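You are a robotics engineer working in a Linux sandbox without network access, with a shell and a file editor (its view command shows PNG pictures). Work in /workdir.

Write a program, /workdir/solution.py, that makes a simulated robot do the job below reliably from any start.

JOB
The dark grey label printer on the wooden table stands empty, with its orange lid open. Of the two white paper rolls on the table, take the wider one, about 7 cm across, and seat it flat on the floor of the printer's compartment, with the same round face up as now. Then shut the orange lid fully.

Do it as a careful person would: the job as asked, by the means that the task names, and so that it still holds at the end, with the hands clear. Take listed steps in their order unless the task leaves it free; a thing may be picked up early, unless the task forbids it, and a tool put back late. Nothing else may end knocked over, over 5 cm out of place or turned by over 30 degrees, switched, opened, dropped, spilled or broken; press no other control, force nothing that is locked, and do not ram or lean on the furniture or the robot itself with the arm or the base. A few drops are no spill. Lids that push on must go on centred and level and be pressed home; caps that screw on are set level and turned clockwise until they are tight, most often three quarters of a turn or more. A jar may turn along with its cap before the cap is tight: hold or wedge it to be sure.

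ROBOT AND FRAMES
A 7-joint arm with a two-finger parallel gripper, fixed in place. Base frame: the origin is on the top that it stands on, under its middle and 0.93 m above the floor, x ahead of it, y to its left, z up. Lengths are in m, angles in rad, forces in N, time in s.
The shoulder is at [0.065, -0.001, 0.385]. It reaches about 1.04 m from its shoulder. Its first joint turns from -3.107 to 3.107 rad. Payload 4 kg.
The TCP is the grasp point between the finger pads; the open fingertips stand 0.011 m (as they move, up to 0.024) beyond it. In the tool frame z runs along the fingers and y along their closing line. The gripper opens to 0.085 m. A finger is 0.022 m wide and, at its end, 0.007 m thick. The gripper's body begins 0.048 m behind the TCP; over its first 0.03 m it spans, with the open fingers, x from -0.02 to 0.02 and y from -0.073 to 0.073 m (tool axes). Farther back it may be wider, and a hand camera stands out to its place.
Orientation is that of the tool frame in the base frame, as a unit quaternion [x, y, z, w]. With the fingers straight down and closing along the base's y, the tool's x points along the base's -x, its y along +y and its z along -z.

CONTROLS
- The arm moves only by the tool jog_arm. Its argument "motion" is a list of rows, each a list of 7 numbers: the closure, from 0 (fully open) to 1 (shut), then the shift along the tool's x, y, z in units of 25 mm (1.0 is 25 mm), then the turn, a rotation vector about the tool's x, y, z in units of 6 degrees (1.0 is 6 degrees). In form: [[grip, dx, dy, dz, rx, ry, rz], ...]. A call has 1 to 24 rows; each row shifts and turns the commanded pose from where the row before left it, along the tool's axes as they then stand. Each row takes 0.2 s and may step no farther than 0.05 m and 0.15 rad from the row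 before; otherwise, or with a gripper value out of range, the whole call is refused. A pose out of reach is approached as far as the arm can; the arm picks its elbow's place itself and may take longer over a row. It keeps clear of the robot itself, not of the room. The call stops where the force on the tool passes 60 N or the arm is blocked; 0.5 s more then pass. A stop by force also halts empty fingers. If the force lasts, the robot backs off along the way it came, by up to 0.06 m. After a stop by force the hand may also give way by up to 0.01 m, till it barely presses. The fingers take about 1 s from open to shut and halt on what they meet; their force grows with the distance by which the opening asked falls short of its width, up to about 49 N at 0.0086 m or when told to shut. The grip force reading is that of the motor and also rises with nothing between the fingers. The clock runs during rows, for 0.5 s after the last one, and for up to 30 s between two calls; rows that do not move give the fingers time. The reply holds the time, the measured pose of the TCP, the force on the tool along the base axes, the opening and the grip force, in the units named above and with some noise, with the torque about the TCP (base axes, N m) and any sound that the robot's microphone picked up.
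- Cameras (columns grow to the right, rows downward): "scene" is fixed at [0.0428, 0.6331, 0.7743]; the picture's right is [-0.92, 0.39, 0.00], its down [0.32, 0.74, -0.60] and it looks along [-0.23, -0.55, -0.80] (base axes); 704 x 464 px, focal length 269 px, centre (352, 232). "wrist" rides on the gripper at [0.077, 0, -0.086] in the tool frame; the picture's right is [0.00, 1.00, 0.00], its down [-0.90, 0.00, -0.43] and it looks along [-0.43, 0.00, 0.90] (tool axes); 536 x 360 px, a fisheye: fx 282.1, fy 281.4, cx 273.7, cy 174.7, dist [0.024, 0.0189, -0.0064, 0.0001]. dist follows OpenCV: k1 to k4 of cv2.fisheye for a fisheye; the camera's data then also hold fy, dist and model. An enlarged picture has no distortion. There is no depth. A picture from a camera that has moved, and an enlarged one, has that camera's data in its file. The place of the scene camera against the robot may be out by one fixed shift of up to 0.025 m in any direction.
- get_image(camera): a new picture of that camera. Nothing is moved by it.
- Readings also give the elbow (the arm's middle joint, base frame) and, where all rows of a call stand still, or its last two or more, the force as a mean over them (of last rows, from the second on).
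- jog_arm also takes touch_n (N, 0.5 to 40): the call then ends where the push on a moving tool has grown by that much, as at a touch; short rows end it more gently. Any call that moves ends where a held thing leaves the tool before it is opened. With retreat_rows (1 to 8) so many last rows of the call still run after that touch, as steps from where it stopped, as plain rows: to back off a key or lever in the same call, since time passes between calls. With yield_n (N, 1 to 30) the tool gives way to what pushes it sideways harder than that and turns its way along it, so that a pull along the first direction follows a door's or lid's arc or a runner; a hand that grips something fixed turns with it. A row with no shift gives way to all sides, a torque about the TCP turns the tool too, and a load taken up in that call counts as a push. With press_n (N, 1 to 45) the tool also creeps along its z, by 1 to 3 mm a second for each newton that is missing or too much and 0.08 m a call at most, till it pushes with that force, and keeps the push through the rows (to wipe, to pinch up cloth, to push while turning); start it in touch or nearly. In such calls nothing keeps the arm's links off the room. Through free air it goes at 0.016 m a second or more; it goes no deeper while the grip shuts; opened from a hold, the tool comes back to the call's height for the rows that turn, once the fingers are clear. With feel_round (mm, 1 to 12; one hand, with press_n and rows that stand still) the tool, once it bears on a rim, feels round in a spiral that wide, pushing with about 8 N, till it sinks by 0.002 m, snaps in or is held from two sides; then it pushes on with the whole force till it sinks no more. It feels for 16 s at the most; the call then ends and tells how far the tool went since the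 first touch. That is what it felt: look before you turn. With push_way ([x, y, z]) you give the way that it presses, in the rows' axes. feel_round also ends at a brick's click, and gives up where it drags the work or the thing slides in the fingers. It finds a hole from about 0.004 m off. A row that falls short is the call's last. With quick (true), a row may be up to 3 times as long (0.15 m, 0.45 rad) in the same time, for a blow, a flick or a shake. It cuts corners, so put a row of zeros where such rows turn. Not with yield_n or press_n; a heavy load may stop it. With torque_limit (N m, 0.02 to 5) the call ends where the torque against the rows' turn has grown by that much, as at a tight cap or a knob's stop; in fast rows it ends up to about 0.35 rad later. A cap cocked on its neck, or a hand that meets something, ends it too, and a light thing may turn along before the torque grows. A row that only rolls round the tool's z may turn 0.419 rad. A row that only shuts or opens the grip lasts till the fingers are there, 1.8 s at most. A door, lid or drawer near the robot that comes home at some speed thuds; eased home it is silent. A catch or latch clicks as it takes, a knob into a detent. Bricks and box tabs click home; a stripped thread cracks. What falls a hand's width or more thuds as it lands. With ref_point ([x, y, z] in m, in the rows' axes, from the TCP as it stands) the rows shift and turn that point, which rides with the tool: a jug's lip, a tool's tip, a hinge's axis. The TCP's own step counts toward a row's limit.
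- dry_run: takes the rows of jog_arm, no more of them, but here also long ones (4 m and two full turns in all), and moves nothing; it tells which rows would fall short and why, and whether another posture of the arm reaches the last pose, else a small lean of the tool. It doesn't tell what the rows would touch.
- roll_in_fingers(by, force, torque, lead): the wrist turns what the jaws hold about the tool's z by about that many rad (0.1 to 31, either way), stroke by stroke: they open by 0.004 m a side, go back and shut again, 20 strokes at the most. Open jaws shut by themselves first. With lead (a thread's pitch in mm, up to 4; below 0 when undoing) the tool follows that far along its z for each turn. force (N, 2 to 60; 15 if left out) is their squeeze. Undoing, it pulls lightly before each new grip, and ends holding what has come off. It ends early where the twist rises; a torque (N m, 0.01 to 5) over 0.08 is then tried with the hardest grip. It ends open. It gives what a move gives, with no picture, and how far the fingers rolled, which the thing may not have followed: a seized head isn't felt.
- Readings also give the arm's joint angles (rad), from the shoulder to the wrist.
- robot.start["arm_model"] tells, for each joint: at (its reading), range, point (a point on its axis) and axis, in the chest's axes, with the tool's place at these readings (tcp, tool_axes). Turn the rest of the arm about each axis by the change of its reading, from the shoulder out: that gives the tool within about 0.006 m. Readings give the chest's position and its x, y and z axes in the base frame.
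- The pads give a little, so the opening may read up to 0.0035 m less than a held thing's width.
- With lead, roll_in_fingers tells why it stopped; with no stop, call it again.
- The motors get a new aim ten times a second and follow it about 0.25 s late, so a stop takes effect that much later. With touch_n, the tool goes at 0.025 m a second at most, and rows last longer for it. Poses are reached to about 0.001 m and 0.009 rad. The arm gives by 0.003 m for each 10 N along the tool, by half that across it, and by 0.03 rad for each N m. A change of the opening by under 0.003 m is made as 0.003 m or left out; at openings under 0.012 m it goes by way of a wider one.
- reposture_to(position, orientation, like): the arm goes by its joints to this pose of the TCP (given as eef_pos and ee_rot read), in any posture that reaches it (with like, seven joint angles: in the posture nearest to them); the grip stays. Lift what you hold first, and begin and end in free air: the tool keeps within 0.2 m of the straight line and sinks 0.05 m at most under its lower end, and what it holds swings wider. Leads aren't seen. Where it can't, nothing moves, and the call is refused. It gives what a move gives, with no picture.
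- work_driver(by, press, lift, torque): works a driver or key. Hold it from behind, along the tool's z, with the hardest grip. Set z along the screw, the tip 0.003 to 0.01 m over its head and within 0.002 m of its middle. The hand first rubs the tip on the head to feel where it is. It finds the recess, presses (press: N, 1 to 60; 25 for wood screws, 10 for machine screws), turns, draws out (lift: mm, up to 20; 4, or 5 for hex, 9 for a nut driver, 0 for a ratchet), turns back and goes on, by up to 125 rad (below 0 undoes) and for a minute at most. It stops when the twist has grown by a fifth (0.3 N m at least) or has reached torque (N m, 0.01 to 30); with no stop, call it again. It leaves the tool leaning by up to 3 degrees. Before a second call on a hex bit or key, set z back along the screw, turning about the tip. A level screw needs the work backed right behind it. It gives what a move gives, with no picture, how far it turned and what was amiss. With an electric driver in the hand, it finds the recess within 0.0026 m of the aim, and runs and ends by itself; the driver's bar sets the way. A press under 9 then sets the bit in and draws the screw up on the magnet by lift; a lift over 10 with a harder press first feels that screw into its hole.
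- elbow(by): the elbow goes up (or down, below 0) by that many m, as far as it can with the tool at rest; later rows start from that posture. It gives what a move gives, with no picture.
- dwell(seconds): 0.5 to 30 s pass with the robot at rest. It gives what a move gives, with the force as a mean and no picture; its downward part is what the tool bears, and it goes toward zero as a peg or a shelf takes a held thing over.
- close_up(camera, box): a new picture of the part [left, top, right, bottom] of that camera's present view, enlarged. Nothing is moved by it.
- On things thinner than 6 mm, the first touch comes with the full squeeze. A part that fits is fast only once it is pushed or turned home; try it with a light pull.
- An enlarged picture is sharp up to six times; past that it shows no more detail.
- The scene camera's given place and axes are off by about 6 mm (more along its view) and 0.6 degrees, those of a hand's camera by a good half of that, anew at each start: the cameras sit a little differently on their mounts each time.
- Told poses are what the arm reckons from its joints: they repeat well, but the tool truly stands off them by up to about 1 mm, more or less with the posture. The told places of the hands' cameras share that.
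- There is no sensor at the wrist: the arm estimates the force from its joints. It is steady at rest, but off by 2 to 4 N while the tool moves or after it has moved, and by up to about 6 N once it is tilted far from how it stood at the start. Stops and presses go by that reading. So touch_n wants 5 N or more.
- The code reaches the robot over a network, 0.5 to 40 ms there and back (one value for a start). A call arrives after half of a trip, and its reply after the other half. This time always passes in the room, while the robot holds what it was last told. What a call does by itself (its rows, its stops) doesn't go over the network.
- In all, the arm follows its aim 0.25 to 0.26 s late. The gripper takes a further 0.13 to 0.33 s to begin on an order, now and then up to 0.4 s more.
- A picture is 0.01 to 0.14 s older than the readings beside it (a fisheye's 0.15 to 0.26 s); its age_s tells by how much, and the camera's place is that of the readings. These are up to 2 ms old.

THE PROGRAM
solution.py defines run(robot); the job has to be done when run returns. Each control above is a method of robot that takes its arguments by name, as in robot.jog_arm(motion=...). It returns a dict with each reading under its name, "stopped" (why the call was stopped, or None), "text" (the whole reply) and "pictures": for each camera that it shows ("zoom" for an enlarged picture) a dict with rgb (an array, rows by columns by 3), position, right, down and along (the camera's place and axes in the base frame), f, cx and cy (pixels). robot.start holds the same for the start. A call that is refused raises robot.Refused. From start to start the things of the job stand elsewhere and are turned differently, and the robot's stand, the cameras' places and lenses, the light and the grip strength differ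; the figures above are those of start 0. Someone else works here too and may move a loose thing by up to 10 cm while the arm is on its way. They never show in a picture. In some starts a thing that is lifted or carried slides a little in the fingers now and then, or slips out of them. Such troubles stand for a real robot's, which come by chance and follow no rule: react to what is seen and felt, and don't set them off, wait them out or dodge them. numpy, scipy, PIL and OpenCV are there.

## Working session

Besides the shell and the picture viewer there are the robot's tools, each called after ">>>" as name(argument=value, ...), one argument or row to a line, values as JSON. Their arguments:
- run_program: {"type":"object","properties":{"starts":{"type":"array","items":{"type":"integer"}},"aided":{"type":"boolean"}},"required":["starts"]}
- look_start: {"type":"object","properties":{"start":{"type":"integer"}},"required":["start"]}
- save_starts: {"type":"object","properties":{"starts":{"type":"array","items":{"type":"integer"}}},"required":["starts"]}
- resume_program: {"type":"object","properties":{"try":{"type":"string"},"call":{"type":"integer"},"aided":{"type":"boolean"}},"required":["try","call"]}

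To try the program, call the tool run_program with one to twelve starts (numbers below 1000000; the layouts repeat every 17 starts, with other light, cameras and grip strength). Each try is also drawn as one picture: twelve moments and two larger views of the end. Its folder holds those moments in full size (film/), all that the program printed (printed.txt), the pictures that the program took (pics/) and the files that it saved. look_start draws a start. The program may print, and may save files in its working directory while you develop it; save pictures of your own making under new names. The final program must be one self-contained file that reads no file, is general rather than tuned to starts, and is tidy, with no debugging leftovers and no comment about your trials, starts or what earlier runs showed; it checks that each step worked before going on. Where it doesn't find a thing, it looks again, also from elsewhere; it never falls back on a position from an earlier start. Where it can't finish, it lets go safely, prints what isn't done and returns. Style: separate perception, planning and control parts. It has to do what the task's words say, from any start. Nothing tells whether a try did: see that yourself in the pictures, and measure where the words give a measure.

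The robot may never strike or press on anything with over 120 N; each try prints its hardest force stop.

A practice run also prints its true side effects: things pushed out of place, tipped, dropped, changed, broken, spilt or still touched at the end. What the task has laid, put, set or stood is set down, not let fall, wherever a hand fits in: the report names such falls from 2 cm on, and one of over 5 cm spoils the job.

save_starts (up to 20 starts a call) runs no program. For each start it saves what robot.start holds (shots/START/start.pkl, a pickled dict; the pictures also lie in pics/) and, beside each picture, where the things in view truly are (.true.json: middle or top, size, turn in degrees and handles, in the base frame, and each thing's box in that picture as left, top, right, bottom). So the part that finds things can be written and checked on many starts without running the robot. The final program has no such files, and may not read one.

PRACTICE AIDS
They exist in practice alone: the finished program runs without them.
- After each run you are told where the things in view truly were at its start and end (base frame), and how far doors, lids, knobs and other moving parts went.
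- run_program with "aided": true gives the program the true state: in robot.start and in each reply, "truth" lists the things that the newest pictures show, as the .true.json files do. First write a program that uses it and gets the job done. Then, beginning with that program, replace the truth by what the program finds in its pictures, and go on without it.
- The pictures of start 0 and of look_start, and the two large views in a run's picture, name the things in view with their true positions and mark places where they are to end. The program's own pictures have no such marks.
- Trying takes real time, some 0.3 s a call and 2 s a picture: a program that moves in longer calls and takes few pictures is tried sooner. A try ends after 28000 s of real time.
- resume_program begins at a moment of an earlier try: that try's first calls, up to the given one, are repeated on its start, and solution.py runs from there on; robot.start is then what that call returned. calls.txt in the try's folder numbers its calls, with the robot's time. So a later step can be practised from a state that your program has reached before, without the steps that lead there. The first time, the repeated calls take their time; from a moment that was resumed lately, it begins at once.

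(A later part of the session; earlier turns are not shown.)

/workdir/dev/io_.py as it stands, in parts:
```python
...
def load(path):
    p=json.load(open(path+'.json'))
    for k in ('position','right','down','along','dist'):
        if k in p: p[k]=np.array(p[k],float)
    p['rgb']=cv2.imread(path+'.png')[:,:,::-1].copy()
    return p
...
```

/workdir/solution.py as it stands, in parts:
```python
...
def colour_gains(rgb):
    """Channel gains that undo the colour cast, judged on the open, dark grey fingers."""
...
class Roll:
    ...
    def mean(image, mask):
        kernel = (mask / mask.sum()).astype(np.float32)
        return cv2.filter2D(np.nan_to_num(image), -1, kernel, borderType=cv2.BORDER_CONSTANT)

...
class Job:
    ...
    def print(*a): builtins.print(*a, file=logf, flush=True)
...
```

```bash
cd /workdir && cat src/c_planning.py
```

```text
# --------------------------------------------------------------------------
# Planning
# --------------------------------------------------------------------------

SHOULDER = np.array([0.06, 0.0, 0.385])
WRIST_TO_TCP = 0.31
WRIST_REACH = 0.70
TWIST_LIMIT = np.radians(150)

# Heights of the TCP. The roll is held near its top, or the fingers' links would meet the rim.
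GRASP_Z = 0.048
CLOSE_LOOK_Z = 0.09
HOVER_Z = 0.17
CARRY_Z = 0.19
OVERVIEW_Z = 0.29
CLEAR_Z = 0.32
SURVEY_Z = 0.45

# Leaning towards the printer's front keeps the back of the hand off the open lid.
LOADING_LEAN = np.radians(12)
OTHER_LEANS = np.radians([-60, -50, -40, -30, -20, 25, 35])

# Points on the outside of the open hand, in the tool frame.
HAND = np.vstack([
    grid([-0.011, 0.011], [-0.055, 0.055], [0.012, -0.01]),
    grid([-0.02, 0.02], [-0.075, -0.04, 0.04, 0.075], [-0.025, -0.05, -0.08]),
    grid([-0.055], [-0.03, 0.0, 0.03], [-0.08, -0.11, -0.14]),
    grid([0.05, 0.1], [-0.025, 0.025], [-0.06, -0.12]),
    [0.045 * bearing(a) + z * UP for a, z in grid(np.radians(np.arange(0, 360, 30)), [-0.08, -0.14, -0.2])]])
HELD_ROLL = np.array([ROLL_RADIUS * bearing(a) - GRASP_Z * UP for a in np.radians(np.arange(0, 360, 30))])

# The room that the printer takes, as blocks standing on the table: low and high corner.
PRINTER_BLOCKS = np.array([
    [[-0.068, -0.066, 0.0], [0.090, 0.066, 0.116]],    # body
    [[0.060, 0.028, 0.0], [0.084, 0.052, 0.126]],      # print button
    [[0.090, -0.062, 0.0], [0.132, 0.062, 0.052]],     # foot
    [[0.130, -0.018, 0.0], [0.175, 0.018, 0.060]],     # label in the slot
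    [[-0.080, -0.068, 0.0], [-0.038, 0.068, 0.250]]])  # open lid


def azimuth(point):
    return np.arctan2(point[1] - SHOULDER[1], point[0] - SHOULDER[0])


def heading_near(point, heading):
    """The heading written so that turning to it does not wind up the last joint."""
    return azimuth(point) + wrap(heading - azimuth(point))


@dataclass(frozen=True)
class Pose:
    """The tool with its fingers down: x points along heading, and the hand leans that way."""
    position: np.ndarray
    heading: float
    lean: float = 0.0

    @classmethod
    def nearest(cls, position, axes):
        heading = heading_near(position, np.arctan2(axes[0, 1], -axes[1, 1]))
        return cls(position, heading, np.arctan2(-axes[2, 0], -axes[2, 2]))

    @property
    def axes(self):
        ahead, c, s = bearing(self.heading), np.cos(self.lean), np.sin(self.lean)
        return np.column_stack([c * ahead - s * UP, -bearing(self.heading + np.pi / 2), -s * ahead - c * UP])

    def at(self, z):
        return replace(self, position=at_height(self.position, z))

    def over(self, point):
        return replace(self, position=at_height(point, self.position[2]))

    def towards(self, other, share):
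        return Pose(self.position + share * (other.position - self.position),
                    self.heading + share * (other.heading - self.heading),
                    self.lean + share * (other.lean - self.lean))


def steps_along(poses, stride, turn=0.11):
    """The way through the given poses, in steps no longer than stride and turn."""
    steps = []
    for a, b in zip(poses, poses[1:]):
        count = int(np.ceil(max(np.linalg.norm(b.position - a.position) / stride,
                                np.hypot(b.heading - a.heading, b.lean - a.lean) / turn, 1e-6)))
        steps += [a.towards(b, (k + 1) / count) for k in range(count)]
    return steps


def facing_front(printer, point, lean=0.0):
    """The tool at a point of the printer frame, its camera on the printer's front side."""
    return Pose(printer.to_base(point), heading_near([printer.x, printer.y], printer.yaw), lean)


def in_reach(pose):
    wrist = pose.position - WRIST_TO_TCP * pose.axes[:, 2]
    return (np.linalg.norm(wrist - SHOULDER) <= WRIST_REACH
            and abs(pose.heading - azimuth(pose.position)) <= TWIST_LIMIT)


def gap_to_printer(points, printer):
    local = printer.to_local(points)[:, None]
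    outside = np.maximum(np.maximum(PRINTER_BLOCKS[:, 0] - local, local - PRINTER_BLOCKS[:, 1]), 0)
    return np.linalg.norm(outside, axis=-1).min()


def clearance(pose, printer, laden=False):
    """The gap between the printer and the hand, with the roll if laden."""
    points = HAND @ pose.axes.T
    return gap_to_printer(pose.position + (np.vstack([points, HELD_ROLL]) if laden else points), printer)


def route(start, goal, printer, laden=False):
    """Poses that lead from start to goal, by way of a safe height where the printer is in between."""
    def high(pose):
        return pose.at(max(pose.position[2], CLEAR_Z))

    least = min(0.02, *(0.8 * clearance(pose, printer, laden) for pose in (start, goal)))
    for way in ([goal], [high(start), goal], [high(start), high(start.towards(goal, 0.5)), goal]):
        if all(clearance(pose, printer, laden) >= max(least, 0.001) for pose in steps_along([start, *way], 0.01)):
            return way
    return [high(start), high(goal), goal]


def survey_poses(near):
    """High places from which the hand camera sees the table, the nearest to a point first."""
    poses = []
    for degrees in ([-30, 0, 30, 60, 90], [-15, 15, 45, 75]):
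        for angle in sorted(np.radians(degrees), key=lambda a: abs(wrap(a - np.arctan2(near[1], near[0])))):
            poses.append(Pose(0.48 * bearing(angle) + SURVEY_Z * UP, angle + np.pi / 2))
    return poses


def calibration_poses(printer, turn, z):
    """Three views into the printer, the hand turned about one upright line; the last faces the front."""
    front = facing_front(printer, [0.02, 0.0, z])
    limits = azimuth(front.position) + np.array([-1.0, 1.0]) * TWIST_LIMIT
    return [replace(front, heading=np.clip(front.heading + by, *limits)) for by in (turn, -turn, 0.0)]


def best_grasp(place, printer, leans, least_gap):
    """The grasp of a roll at place that is in reach, well clear of the printer and least awkward."""
    front = facing_front(printer, np.zeros(3)).heading
    best, best_cost = None, np.inf
    for turn, lean in grid(np.radians(np.arange(-180, 180, 10)), leans):
        grasp = Pose(at_height(place, GRASP_Z), heading_near(place, front + turn), lean)
        if in_reach(grasp) and in_reach(grasp.at(CARRY_Z)):
            gap = clearance(grasp, printer)
            cost = abs(grasp.heading - front) + 8 * abs(lean) + 150 * max(0.025 - gap, 0.0)
            if gap >= least_gap and cost < best_cost:
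                best, best_cost = grasp, cost
    return best


def plan_grasp(place, printer):
    """A grasp that suits loading; failing that, one with which the roll can at least be moved."""
    grasp = best_grasp(place, printer, [LOADING_LEAN], 0.008) or best_grasp(place, printer, OTHER_LEANS, 0.003)
    if grasp is None:
        raise Unfinished("the hand cannot get at the roll")
    return grasp


def handy_place(place, printer):
    """A place on the table a little farther than needed for the roll to be taken for loading."""
    turns = np.radians([0, 30, -30, 60, -60, 90, -90, 135, -135, 180])
    ways = [-bearing(azimuth(place) + turn) for turn in turns]
    for distance in np.arange(0.02, 0.4, 0.02):
        for way in ways:
            track = [at_height(place + share * distance * way, 0.0) for share in np.linspace(0.2, 1, 9)]
            if (gap_to_printer(np.array(track), printer) > ROLL_RADIUS
                    and best_grasp(track[-1], printer, [LOADING_LEAN], 0.015)):
                return track[-1] + 0.02 * way
    raise Unfinished("there is no place from which the roll can be loaded")


def loading_pose(printer):
    return facing_front(printer, [0.003, 0.0, CARRY_Z], LOADING_LEAN)


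def carrying_way(start, printer):
    """The way to above the compartment, over a side wall so as to miss the lid and the button."""
    side = np.copysign(1.0, printer.to_local(start.position)[1])
    beside = facing_front(printer, [0.015, 0.18 * side, CARRY_Z], LOADING_LEAN)
    return [*route(start, beside, printer, laden=True),
            facing_front(printer, [0.015, 0.0, CARRY_Z], LOADING_LEAN), loading_pose(printer)]


def lid_sweep(printer):
    """Poses in which the fingertips come down behind the lid and swing it to just short of shut."""
    def pushing(angle, outward):
        return facing_front(printer, lid_point(angle, 0.105, 0.0, outward) + [-0.011, 0.0, 0.014])

    behind = pushing(LID_WIDEST, 0.02)
    return [behind.at(OVERVIEW_Z), behind] + [pushing(a, 0.008) for a in np.linspace(LID_WIDEST, np.radians(7), 22)]
```

```bash
cd /workdir && cat src/d_control.py; cat dev/tail.py
```

```text
# --------------------------------------------------------------------------
# Control
# --------------------------------------------------------------------------

FULL_OPENING = 0.085
GRIP_OPENING = 0.062
RELEASE_OPENING = 0.078
LID_OPENING = 0.072
TOUCH_FORCE = 7.0
LATCH_FORCE = 50.0

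# Bounds on the TCP's height with the shut fingers resting on the lid's handle.
LID_LOWEST_Z = 0.164     # lower: the fingers have missed the handle
LID_LATCHED_Z = 0.1715   # higher: the lid lies on its catch
LID_DOWN_Z = 0.195       # higher: the lid is not down


class Arm:
    """Moves the tool and the fingers, and keeps track of the pose that the robot was last given."""

    def __init__(self, robot):
        self.robot = robot
        self.closure = 0.0
        self.sounds = ""
        self.state = robot.start
        self.aim = self.measured

    @property
    def measured(self):
        return np.array(self.state["eef_pos"], float), Rotation.from_quat(self.state["ee_rot"]).as_matrix()

    @property
    def pose(self):
        return Pose.nearest(*self.aim)

    @property
    def height(self):
        return self.state["eef_pos"][2]

    @property
    def holding(self):
        """Whether the jaws were told to grip and are kept apart by the roll's whole width."""
        gripping = (1 - self.closure) * FULL_OPENING < GRIP_OPENING + 0.001
        return gripping and abs(self.state["gripper_width"] - 2 * ROLL_RADIUS) < 0.005

    def _jog(self, rows, **guards):
        self.state = self.robot.jog_arm(motion=[[self.closure, *map(float, row)] for row in rows], **guards)
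        self.sounds += str(self.state.get("heard", ""))
        return not self.state["stopped"]

    def drive(self, poses, stride=0.03, rest=0, **guards):
        """Send the tool through poses, then rest for some rows. False if it was stopped."""
        rows = []
        for step in steps_along([self.pose, *poses], stride):
            position, axes = self.aim
            turn = Rotation.from_matrix(axes.T @ step.axes).as_rotvec()
            rows.append([*(axes.T @ (step.position - position) / 0.025), *(turn / np.radians(6))])
            self.aim = step.position, step.axes
        rows += [[0.0] * 6] * rest
        for first in range(0, len(rows), 24):
            if not self._jog(rows[first:first + 24], **guards):
                self.aim = self.measured
                return False
        return True

    def move(self, *poses, stride=0.03, **guards):
        """Go through poses in free air and come to rest. False if the last one was not reached."""
        goal = poses[-1]
        for way in (poses, [goal]):
            if not self.drive(way, stride, rest=2, **guards):
                return False
            position, axes = self.measured
            miss = np.linalg.norm(position - goal.position)
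            if miss < 0.002 and Rotation.from_matrix(axes.T @ goal.axes).magnitude() < 0.02:
                return True
            self.aim = self.measured
            if miss > 0.015:
                break
        return False

    def rise(self, z, stride=0.02):
        """Go straight up to z, unless the tool is there already."""
        return self.height > z - 0.002 or self.move(self.pose.at(z), stride=stride)

    def feel_down(self, z, expected):
        """Lower gently, to z at most, until something is met; a touch above expected is tried twice."""
        for _ in range(4):
            before = self.height
            if self.drive([self.pose.at(z)], stride=0.002, touch_n=TOUCH_FORCE):
                break
            if self.height < expected + 0.002 or before - self.height < 0.002:
                break
        return self.height

    def open_to(self, width):
        self.closure = float(np.clip(1 - width / FULL_OPENING, 0, 1))
        self._jog([[0.0] * 6])

    def unfold(self, pose):
        """Go to pose with the elbow up and all joints far from their limits. False if refused."""
        around = azimuth(pose.position)
        try:
            self.state = self.robot.reposture_to(
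                position=pose.position.tolist(), orientation=Rotation.from_matrix(pose.axes).as_quat().tolist(),
                like=[around, 0.3, 0.0, 1.5, 0.0, 1.3, pose.heading - around])
        except self.robot.Refused:
            return False
        self.aim = self.measured
        return True


class Job:
    """The steps of the job, each checked before the next."""

    def __init__(self, robot):
        self.robot = robot
        self.arm = Arm(robot)
        self.gains = np.ones(3)
        self.mount = np.zeros(6)
        self.printer = None
        self.taken_at = None

    def look(self):
        return View(self.robot.get_image(camera="wrist")["pictures"]["wrist"], self.gains, self.mount)

    def travel(self, goal):
        if self.printer is None:
            return self.arm.move(goal)
        return self.arm.move(*route(self.arm.pose, goal, self.printer, self.arm.holding))

    def survey(self, near):
        """Views of the table: from where the hand is, then from one high place after another."""
        yield self.look()
        for pose in survey_poses(near):
            if np.linalg.norm(pose.position - self.arm.pose.position) > 0.02:
                self.travel(pose)
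                yield self.look()

    # The printer

    def locate_printer(self):
        """Find the printer and, on it, how the hand camera truly sits."""
        self.arm.open_to(FULL_OPENING)
        self.gains = colour_gains(self.look().picture["rgb"])
        here = self.arm.pose.position
        if not any(self.arm.unfold(pose) for pose in survey_poses(here)):
            raise Unfinished("the arm cannot get into a working posture")
        for view in self.survey(here):
            self.printer = find_printer(view)
            if self.printer and any(self.calibrate(np.radians(turn), z)
                                    for turn, z in ((50, OVERVIEW_Z), (35, CLEAR_Z))):
                return
        raise Unfinished("the printer was not found")

    def calibrate(self, turn, z):
        views, fits = [], []
        for pose in calibration_poses(self.printer, turn, z):
            self.travel(pose)
            views.append(self.look())
            fits.append(sight_printer(views[-1], self.printer))
            if fits[-1] is None:
                return False
        result = fit_mount(views, fits)
        if result is not None:
            self.mount, self.printer = result
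        return result is not None

    def compartment_views(self):
        """Views into the printer from one place after another; each renews where it stands."""
        for point in ([0.02, 0.0, OVERVIEW_Z], [-0.01, 0.0, CLEAR_Z], [0.05, 0.0, SURVEY_Z], [0.04, 0.0, OVERVIEW_Z]):
            self.travel(facing_front(self.printer, point))
            view = self.look()
            seen = sight_printer(view, self.printer)
            if seen is not None:
                self.printer = seen
                yield view

    def renew_printer(self):
        if next(self.compartment_views(), None) is None:
            raise Unfinished("the printer is no longer to be seen")

    # The roll

    def is_seated(self, looks):
        """Whether one of so many views shows the roll flat on the compartment's floor."""
        return any(shows_seated(view, self.printer) for view in islice(self.compartment_views(), looks))

    def locate_roll(self):
        for view in self.survey(self.arm.pose.position):
            place = roll_on_table(view, self.printer)
            if place is not None:
                return place
        raise Unfinished("the wide roll was not found standing on the table")

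    def hover_over_roll(self):
        """Bring the open hand to just above the roll, following it if it moves. Returns the grasp."""
        place = self.locate_roll()
        grasp, z = plan_grasp(place, self.printer), HOVER_Z
        for _ in range(20):
            self.travel(grasp.at(z))
            seen = roll_on_table(self.look(), self.printer, near=place)
            if seen is None:
                self.arm.rise(z + 0.1)
                seen = self.locate_roll()
            moved, place = np.linalg.norm(seen - place), seen
            if moved > 0.012:
                self.arm.rise(HOVER_Z)
                grasp, z = plan_grasp(place, self.printer), HOVER_Z
            elif z == HOVER_Z or moved > 0.003:
                grasp, z = grasp.over(place), CLOSE_LOOK_Z
            elif self.travel(grasp.over(place).at(z)):
                return grasp.over(place)
        raise Unfinished("the hand could not be brought over the roll")

    def grip_roll(self):
        """Take the roll where it stands on the table. Returns the grasp."""
        for _ in range(8):
            grasp = self.hover_over_roll()
            if self.arm.move(grasp, stride=0.008, touch_n=TOUCH_FORCE):
                roll = find_roll(self.look(), ROLL_HEIGHT, near=grasp.position)
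                if roll is None or np.linalg.norm((roll.middle - grasp.position)[:2]) < 0.005:
                    self.arm.open_to(GRIP_OPENING)
                    if self.arm.holding:
                        self.taken_at = grasp
                        return grasp
            self.back_off()
        raise Unfinished("the roll could not be gripped")

    def back_off(self):
        self.arm.open_to(FULL_OPENING)
        self.arm.rise(HOVER_Z)

    def set_down(self):
        """Lower the roll onto the table and leave it there."""
        if self.arm.holding:
            self.arm.feel_down(GRASP_Z - 0.005, expected=GRASP_Z)
        self.back_off()

    def draw_nearer(self, grasp):
        """Move the roll, just clear of the table, to where it can be gripped anew for loading."""
        lifted = grasp.at(GRASP_Z + 0.01)
        self.arm.move(lifted, stride=0.005)
        if self.arm.holding:
            self.arm.move(lifted.over(handy_place(grasp.position, self.printer)), stride=0.01, touch_n=10)
        self.set_down()

    def carry_over_compartment(self):
        """Bring the roll to above the compartment's middle. False if that failed."""
        self.arm.rise(CARRY_Z)
        if not (self.arm.holding and self.arm.move(*carrying_way(self.arm.pose, self.printer), stride=0.025)):
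            return False
        seen = fit_printer(self.look(), self.printer, rearmost=0.0)
        if seen is None or np.hypot(seen.x - self.printer.x, seen.y - self.printer.y) > 0.003:
            self.renew_printer()
            if not (self.arm.holding and self.travel(loading_pose(self.printer))):
                return False
        return self.arm.holding

    def lower_into_compartment(self):
        """Set the roll on the compartment's floor and let go. False if it is stopped higher up."""
        seated_z = FLOOR_Z + GRASP_Z
        self.arm.move(self.arm.pose.at(seated_z + 0.025), stride=0.005, touch_n=TOUCH_FORCE)
        if self.arm.holding:
            self.arm.feel_down(seated_z - 0.004, expected=seated_z)
        caught = self.arm.holding and self.arm.height > seated_z + 0.02
        if not caught:
            self.arm.open_to(RELEASE_OPENING)
        self.arm.rise(CARRY_Z, stride=0.01)
        return not caught

    def load_roll(self):
        """Seat the roll, taking it up again as often as it gets away."""
        for _ in range(15):
            if not self.arm.holding:
                grasp = self.grip_roll()
                if grasp.lean != LOADING_LEAN:
                    self.draw_nearer(grasp)
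                    continue
            let_go = self.carry_over_compartment() and self.lower_into_compartment()
            if self.arm.holding:
                self.renew_printer()
                continue
            self.back_off()
            if self.is_seated(looks=4 if let_go else 1):
                return
        raise Unfinished("the roll could not be brought into the compartment")

    # The lid

    def swing_lid_down(self):
        sweep = lid_sweep(self.printer)
        self.arm.open_to(LID_OPENING)
        self.travel(sweep[0])
        self.arm.drive(sweep[1:], stride=0.02)

    def touch_handle(self):
        """Height of the TCP with the shut fingers resting on the lid's handle."""
        self.arm.move(facing_front(self.printer, [TAB_X, 0.0, LID_DOWN_Z + 0.005]), stride=0.02)
        self.arm.open_to(0.0)
        return self.arm.feel_down(LID_LOWEST_Z - 0.004, expected=LID_LATCHED_Z + 0.004)

    def press_handle(self):
        """Press on in small steps until the catch clicks or the force is as high as a catch may ask."""
        for _ in range(25):
            clicked = "click" in self.arm.sounds
            if self.arm.state["ft_force"][2] > LATCH_FORCE or self.arm.height < LID_LOWEST_Z:
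                return
            if not self.arm.drive([self.arm.pose.at(self.arm.pose.position[2] - 0.0015)]) or clicked:
                return

    def shut_lid(self):
        for _ in range(3):
            self.arm.sounds = ""
            self.swing_lid_down()
            if LID_LOWEST_Z < self.touch_handle() < LID_DOWN_Z:
                self.press_handle()
                if LID_LOWEST_Z < self.touch_handle() < LID_LATCHED_Z:
                    return
            self.arm.rise(OVERVIEW_Z)
        raise Unfinished("the lid did not latch")

    def withdraw(self):
        """Put back the roll if it is still in the hand, and leave the hand open and clear."""
        if self.arm.holding:
            self.arm.rise(CARRY_Z, stride=0.01)
            self.travel(self.taken_at.at(CARRY_Z))
            self.arm.move(self.taken_at.at(CLOSE_LOOK_Z), stride=0.02)
            self.set_down()
        self.arm.rise(CLEAR_Z)
        self.arm.open_to(FULL_OPENING)


def run(robot):
    job = Job(robot)
    left = "the roll is not seated and the lid is not shut"
    try:
        job.locate_printer()
        job.load_roll()
        left = "the roll is seated, but the lid is not shut"
        job.shut_lid()
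        print("Done: the roll is seated and the lid is shut.")
    except (Unfinished, robot.Refused) as reason:
        print(f"Not done: {left} ({reason}).")
    job.withdraw()


# ---- development logging ----
import functools as _ft, time as _time
_plain_run = run
def run(robot):
    np.set_printoptions(precision=4, suppress=True, linewidth=200)
    short = []
    import builtins
    logf = open('log.txt', 'w')
    def print(*a): builtins.print(*a, file=logf, flush=True)
    def wrapm(cls, name, show):
        f = getattr(cls, name)
        @_ft.wraps(f)
        def g(self, *a, **k):
            r = f(self, *a, **k)
            show(self, r, a)
            return r
        setattr(cls, name, g)
    JOB = []
    wrapm(Job, '__init__', lambda s, r, a: JOB.append(s))
    def jog(self, r, a):
        st = self.state
        print('  jog t', st['clock'], len(a[0]), 'p', st['eef_pos'], 'F', st['ft_force'], 'w', st['gripper_width'], 'j', st['joint angles'], st['stopped'], st.get('heard'))
        if st['stopped'] and 'left' in st['stopped']: short.append('SLIP%s;' % np.round(JOB[0].printer.to_local(st['eef_pos']), 2).tolist())
    wrapm(Arm, '_jog', jog)
    def mv(self, r, a):
        if not r:
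            print('  move failed', a[-1], self.state['stopped']); 'left' in (self.state['stopped'] or '') or short.append('MVFAIL(%s,z%.3f);' % ((self.state['stopped'] or 'short')[:34], self.height))
    wrapm(Arm, 'move', mv)
    def note(name, fmt=lambda s, r: r):
        def show(self, r, a):
            print(name, fmt(self, r)); short.append('%s=%s;' % (name[:4], fmt(self, r)))
        wrapm(Job, name, show)
    note('calibrate', lambda s, r: (r, np.round(s.mount * 1000).astype(int).tolist()))
    note('locate_roll', lambda s, r: np.round(r[:2], 3).tolist())
    note('grip_roll', lambda s, r: (np.round(r.position[:2], 3).tolist(), round(np.degrees(r.heading)), round(np.degrees(r.lean))))
    note('draw_nearer', lambda s, r: np.round(s.arm.pose.position[:2], 3).tolist())
    for n in ('carry_over_compartment', 'lower_into_compartment', 'is_seated'): note(n)
    note('press_handle', lambda s, r: (s.arm.sounds, s.arm.state['ft_force'][2], s.arm.height))
    def wrapf(name, show):
        f = globals()[name]
        def g(*a, **k):
            r = f(*a, **k); show(r, a, k); return r
        globals()[name] = g
    wrapf('find_roll', lambda r, a, k: (print('  roll', r), r is None and short.append('noroll(z%.2f,%d);' % (a[0].position[2], bool(k or (len(a) > 2 and a[2] is not None))))))
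    wrapf('fit_printer', lambda r, a, k: (print('  printer', r), r is None and short.append('NOFIT;')))
    wrapm(Job, 'renew_printer', lambda s, r, a: short.append('RENEW;'))
    if 'FORCE' in globals(): FORCE(wrapm, short)
    wrapm(Arm, 'feel_down', lambda s, r, a: (print('  felt', r), short.append('%.4f;' % r)))
    try:
        _plain_run(robot)
    finally:
        builtins.print(' '.join(short).replace(' ', '').replace('True', 'T').replace('False', 'F').replace(')l', ') l'))
```

```bash
cd /workdir && cat > dev/light.py <<'E'
import pickle, glob, numpy as np, cv2, sys
sys.path.insert(0,'/workdir')
import solution as S
rows=[]
for f in glob.glob('shots/*/start.pkl'):
    n=int(f.split('/')[1]); d=pickle.load(open(f,'rb'))
    rgb=d['pictures']['wrist']['rgb']
    g=S.colour_gains(rgb)
    gray=cv2.cvtColor(rgb,cv2.COLOR_RGB2GRAY).astype(float)
    noise=np.median(np.abs(gray-cv2.GaussianBlur(gray,(0,0),1)))
    rows.append((n,g[0],g[2],gray.mean(),np.percentile(gray,99.5),noise,(rgb.max(-1)>=254).mean()))
rows=np.array(rows)
np.set_printoptions(precision=2,suppress=True,linewidth=200)
for k,name in enumerate(['gr','gb','mean','p99','noise','sat'],1):
    o=np.argsort(rows[:,k])
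    print(name,[(int(rows[i,0]),round(rows[i,k],2)) for i in o[:4]],[(int(rows[i,0]),round(rows[i,k],2)) for i in o[-4:]])
E
python dev/light.py; rm -rf __pycache__
```

```text
gr [(410, np.float64(0.89)), (407, np.float64(0.9)), (119, np.float64(0.91)), (413, np.float64(0.91))] [(120, np.float64(1.07)), (408, np.float64(1.09)), (107, np.float64(1.12)), (31, np.float64(1.59))]
gb [(31, np.float64(0.76)), (107, np.float64(0.9)), (120, np.float64(0.95)), (125, np.float64(0.95))] [(410, np.float64(1.13)), (15, np.float64(1.13)), (413, np.float64(1.14)), (122, np.float64(1.16))]
mean [(418, np.float64(95.66)), (409, np.float64(104.47)), (2, np.float64(108.74)), (123, np.float64(116.56))] [(0, np.float64(161.55)), (10, np.float64(162.92)), (414, np.float64(165.39)), (31, np.float64(172.97))]
p99 [(418, np.float64(218.0)), (112, np.float64(222.0)), (103, np.float64(224.0)), (415, np.float64(231.0))] [(414, np.float64(255.0)), (12, np.float64(255.0)), (107, np.float64(255.0)), (402, np.float64(255.0))]
noise [(404, np.float64(0.84)), (134, np.float64(0.91)), (112, np.float64(0.94)), (120, np.float64(0.97))] [(136, np.float64(2.15)), (413, np.float64(2.16)), (12, np.float64(2.37)), (408, np.float64(2.44))]
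sat [(418, np.float64(0.0)), (112, np.float64(0.0)), (415, np.float64(0.0)), (409, np.float64(0.0))] [(414, np.float64(0.26)), (410, np.float64(0.27)), (31, np.float64(0.3)), (10, np.float64(0.32))]
```

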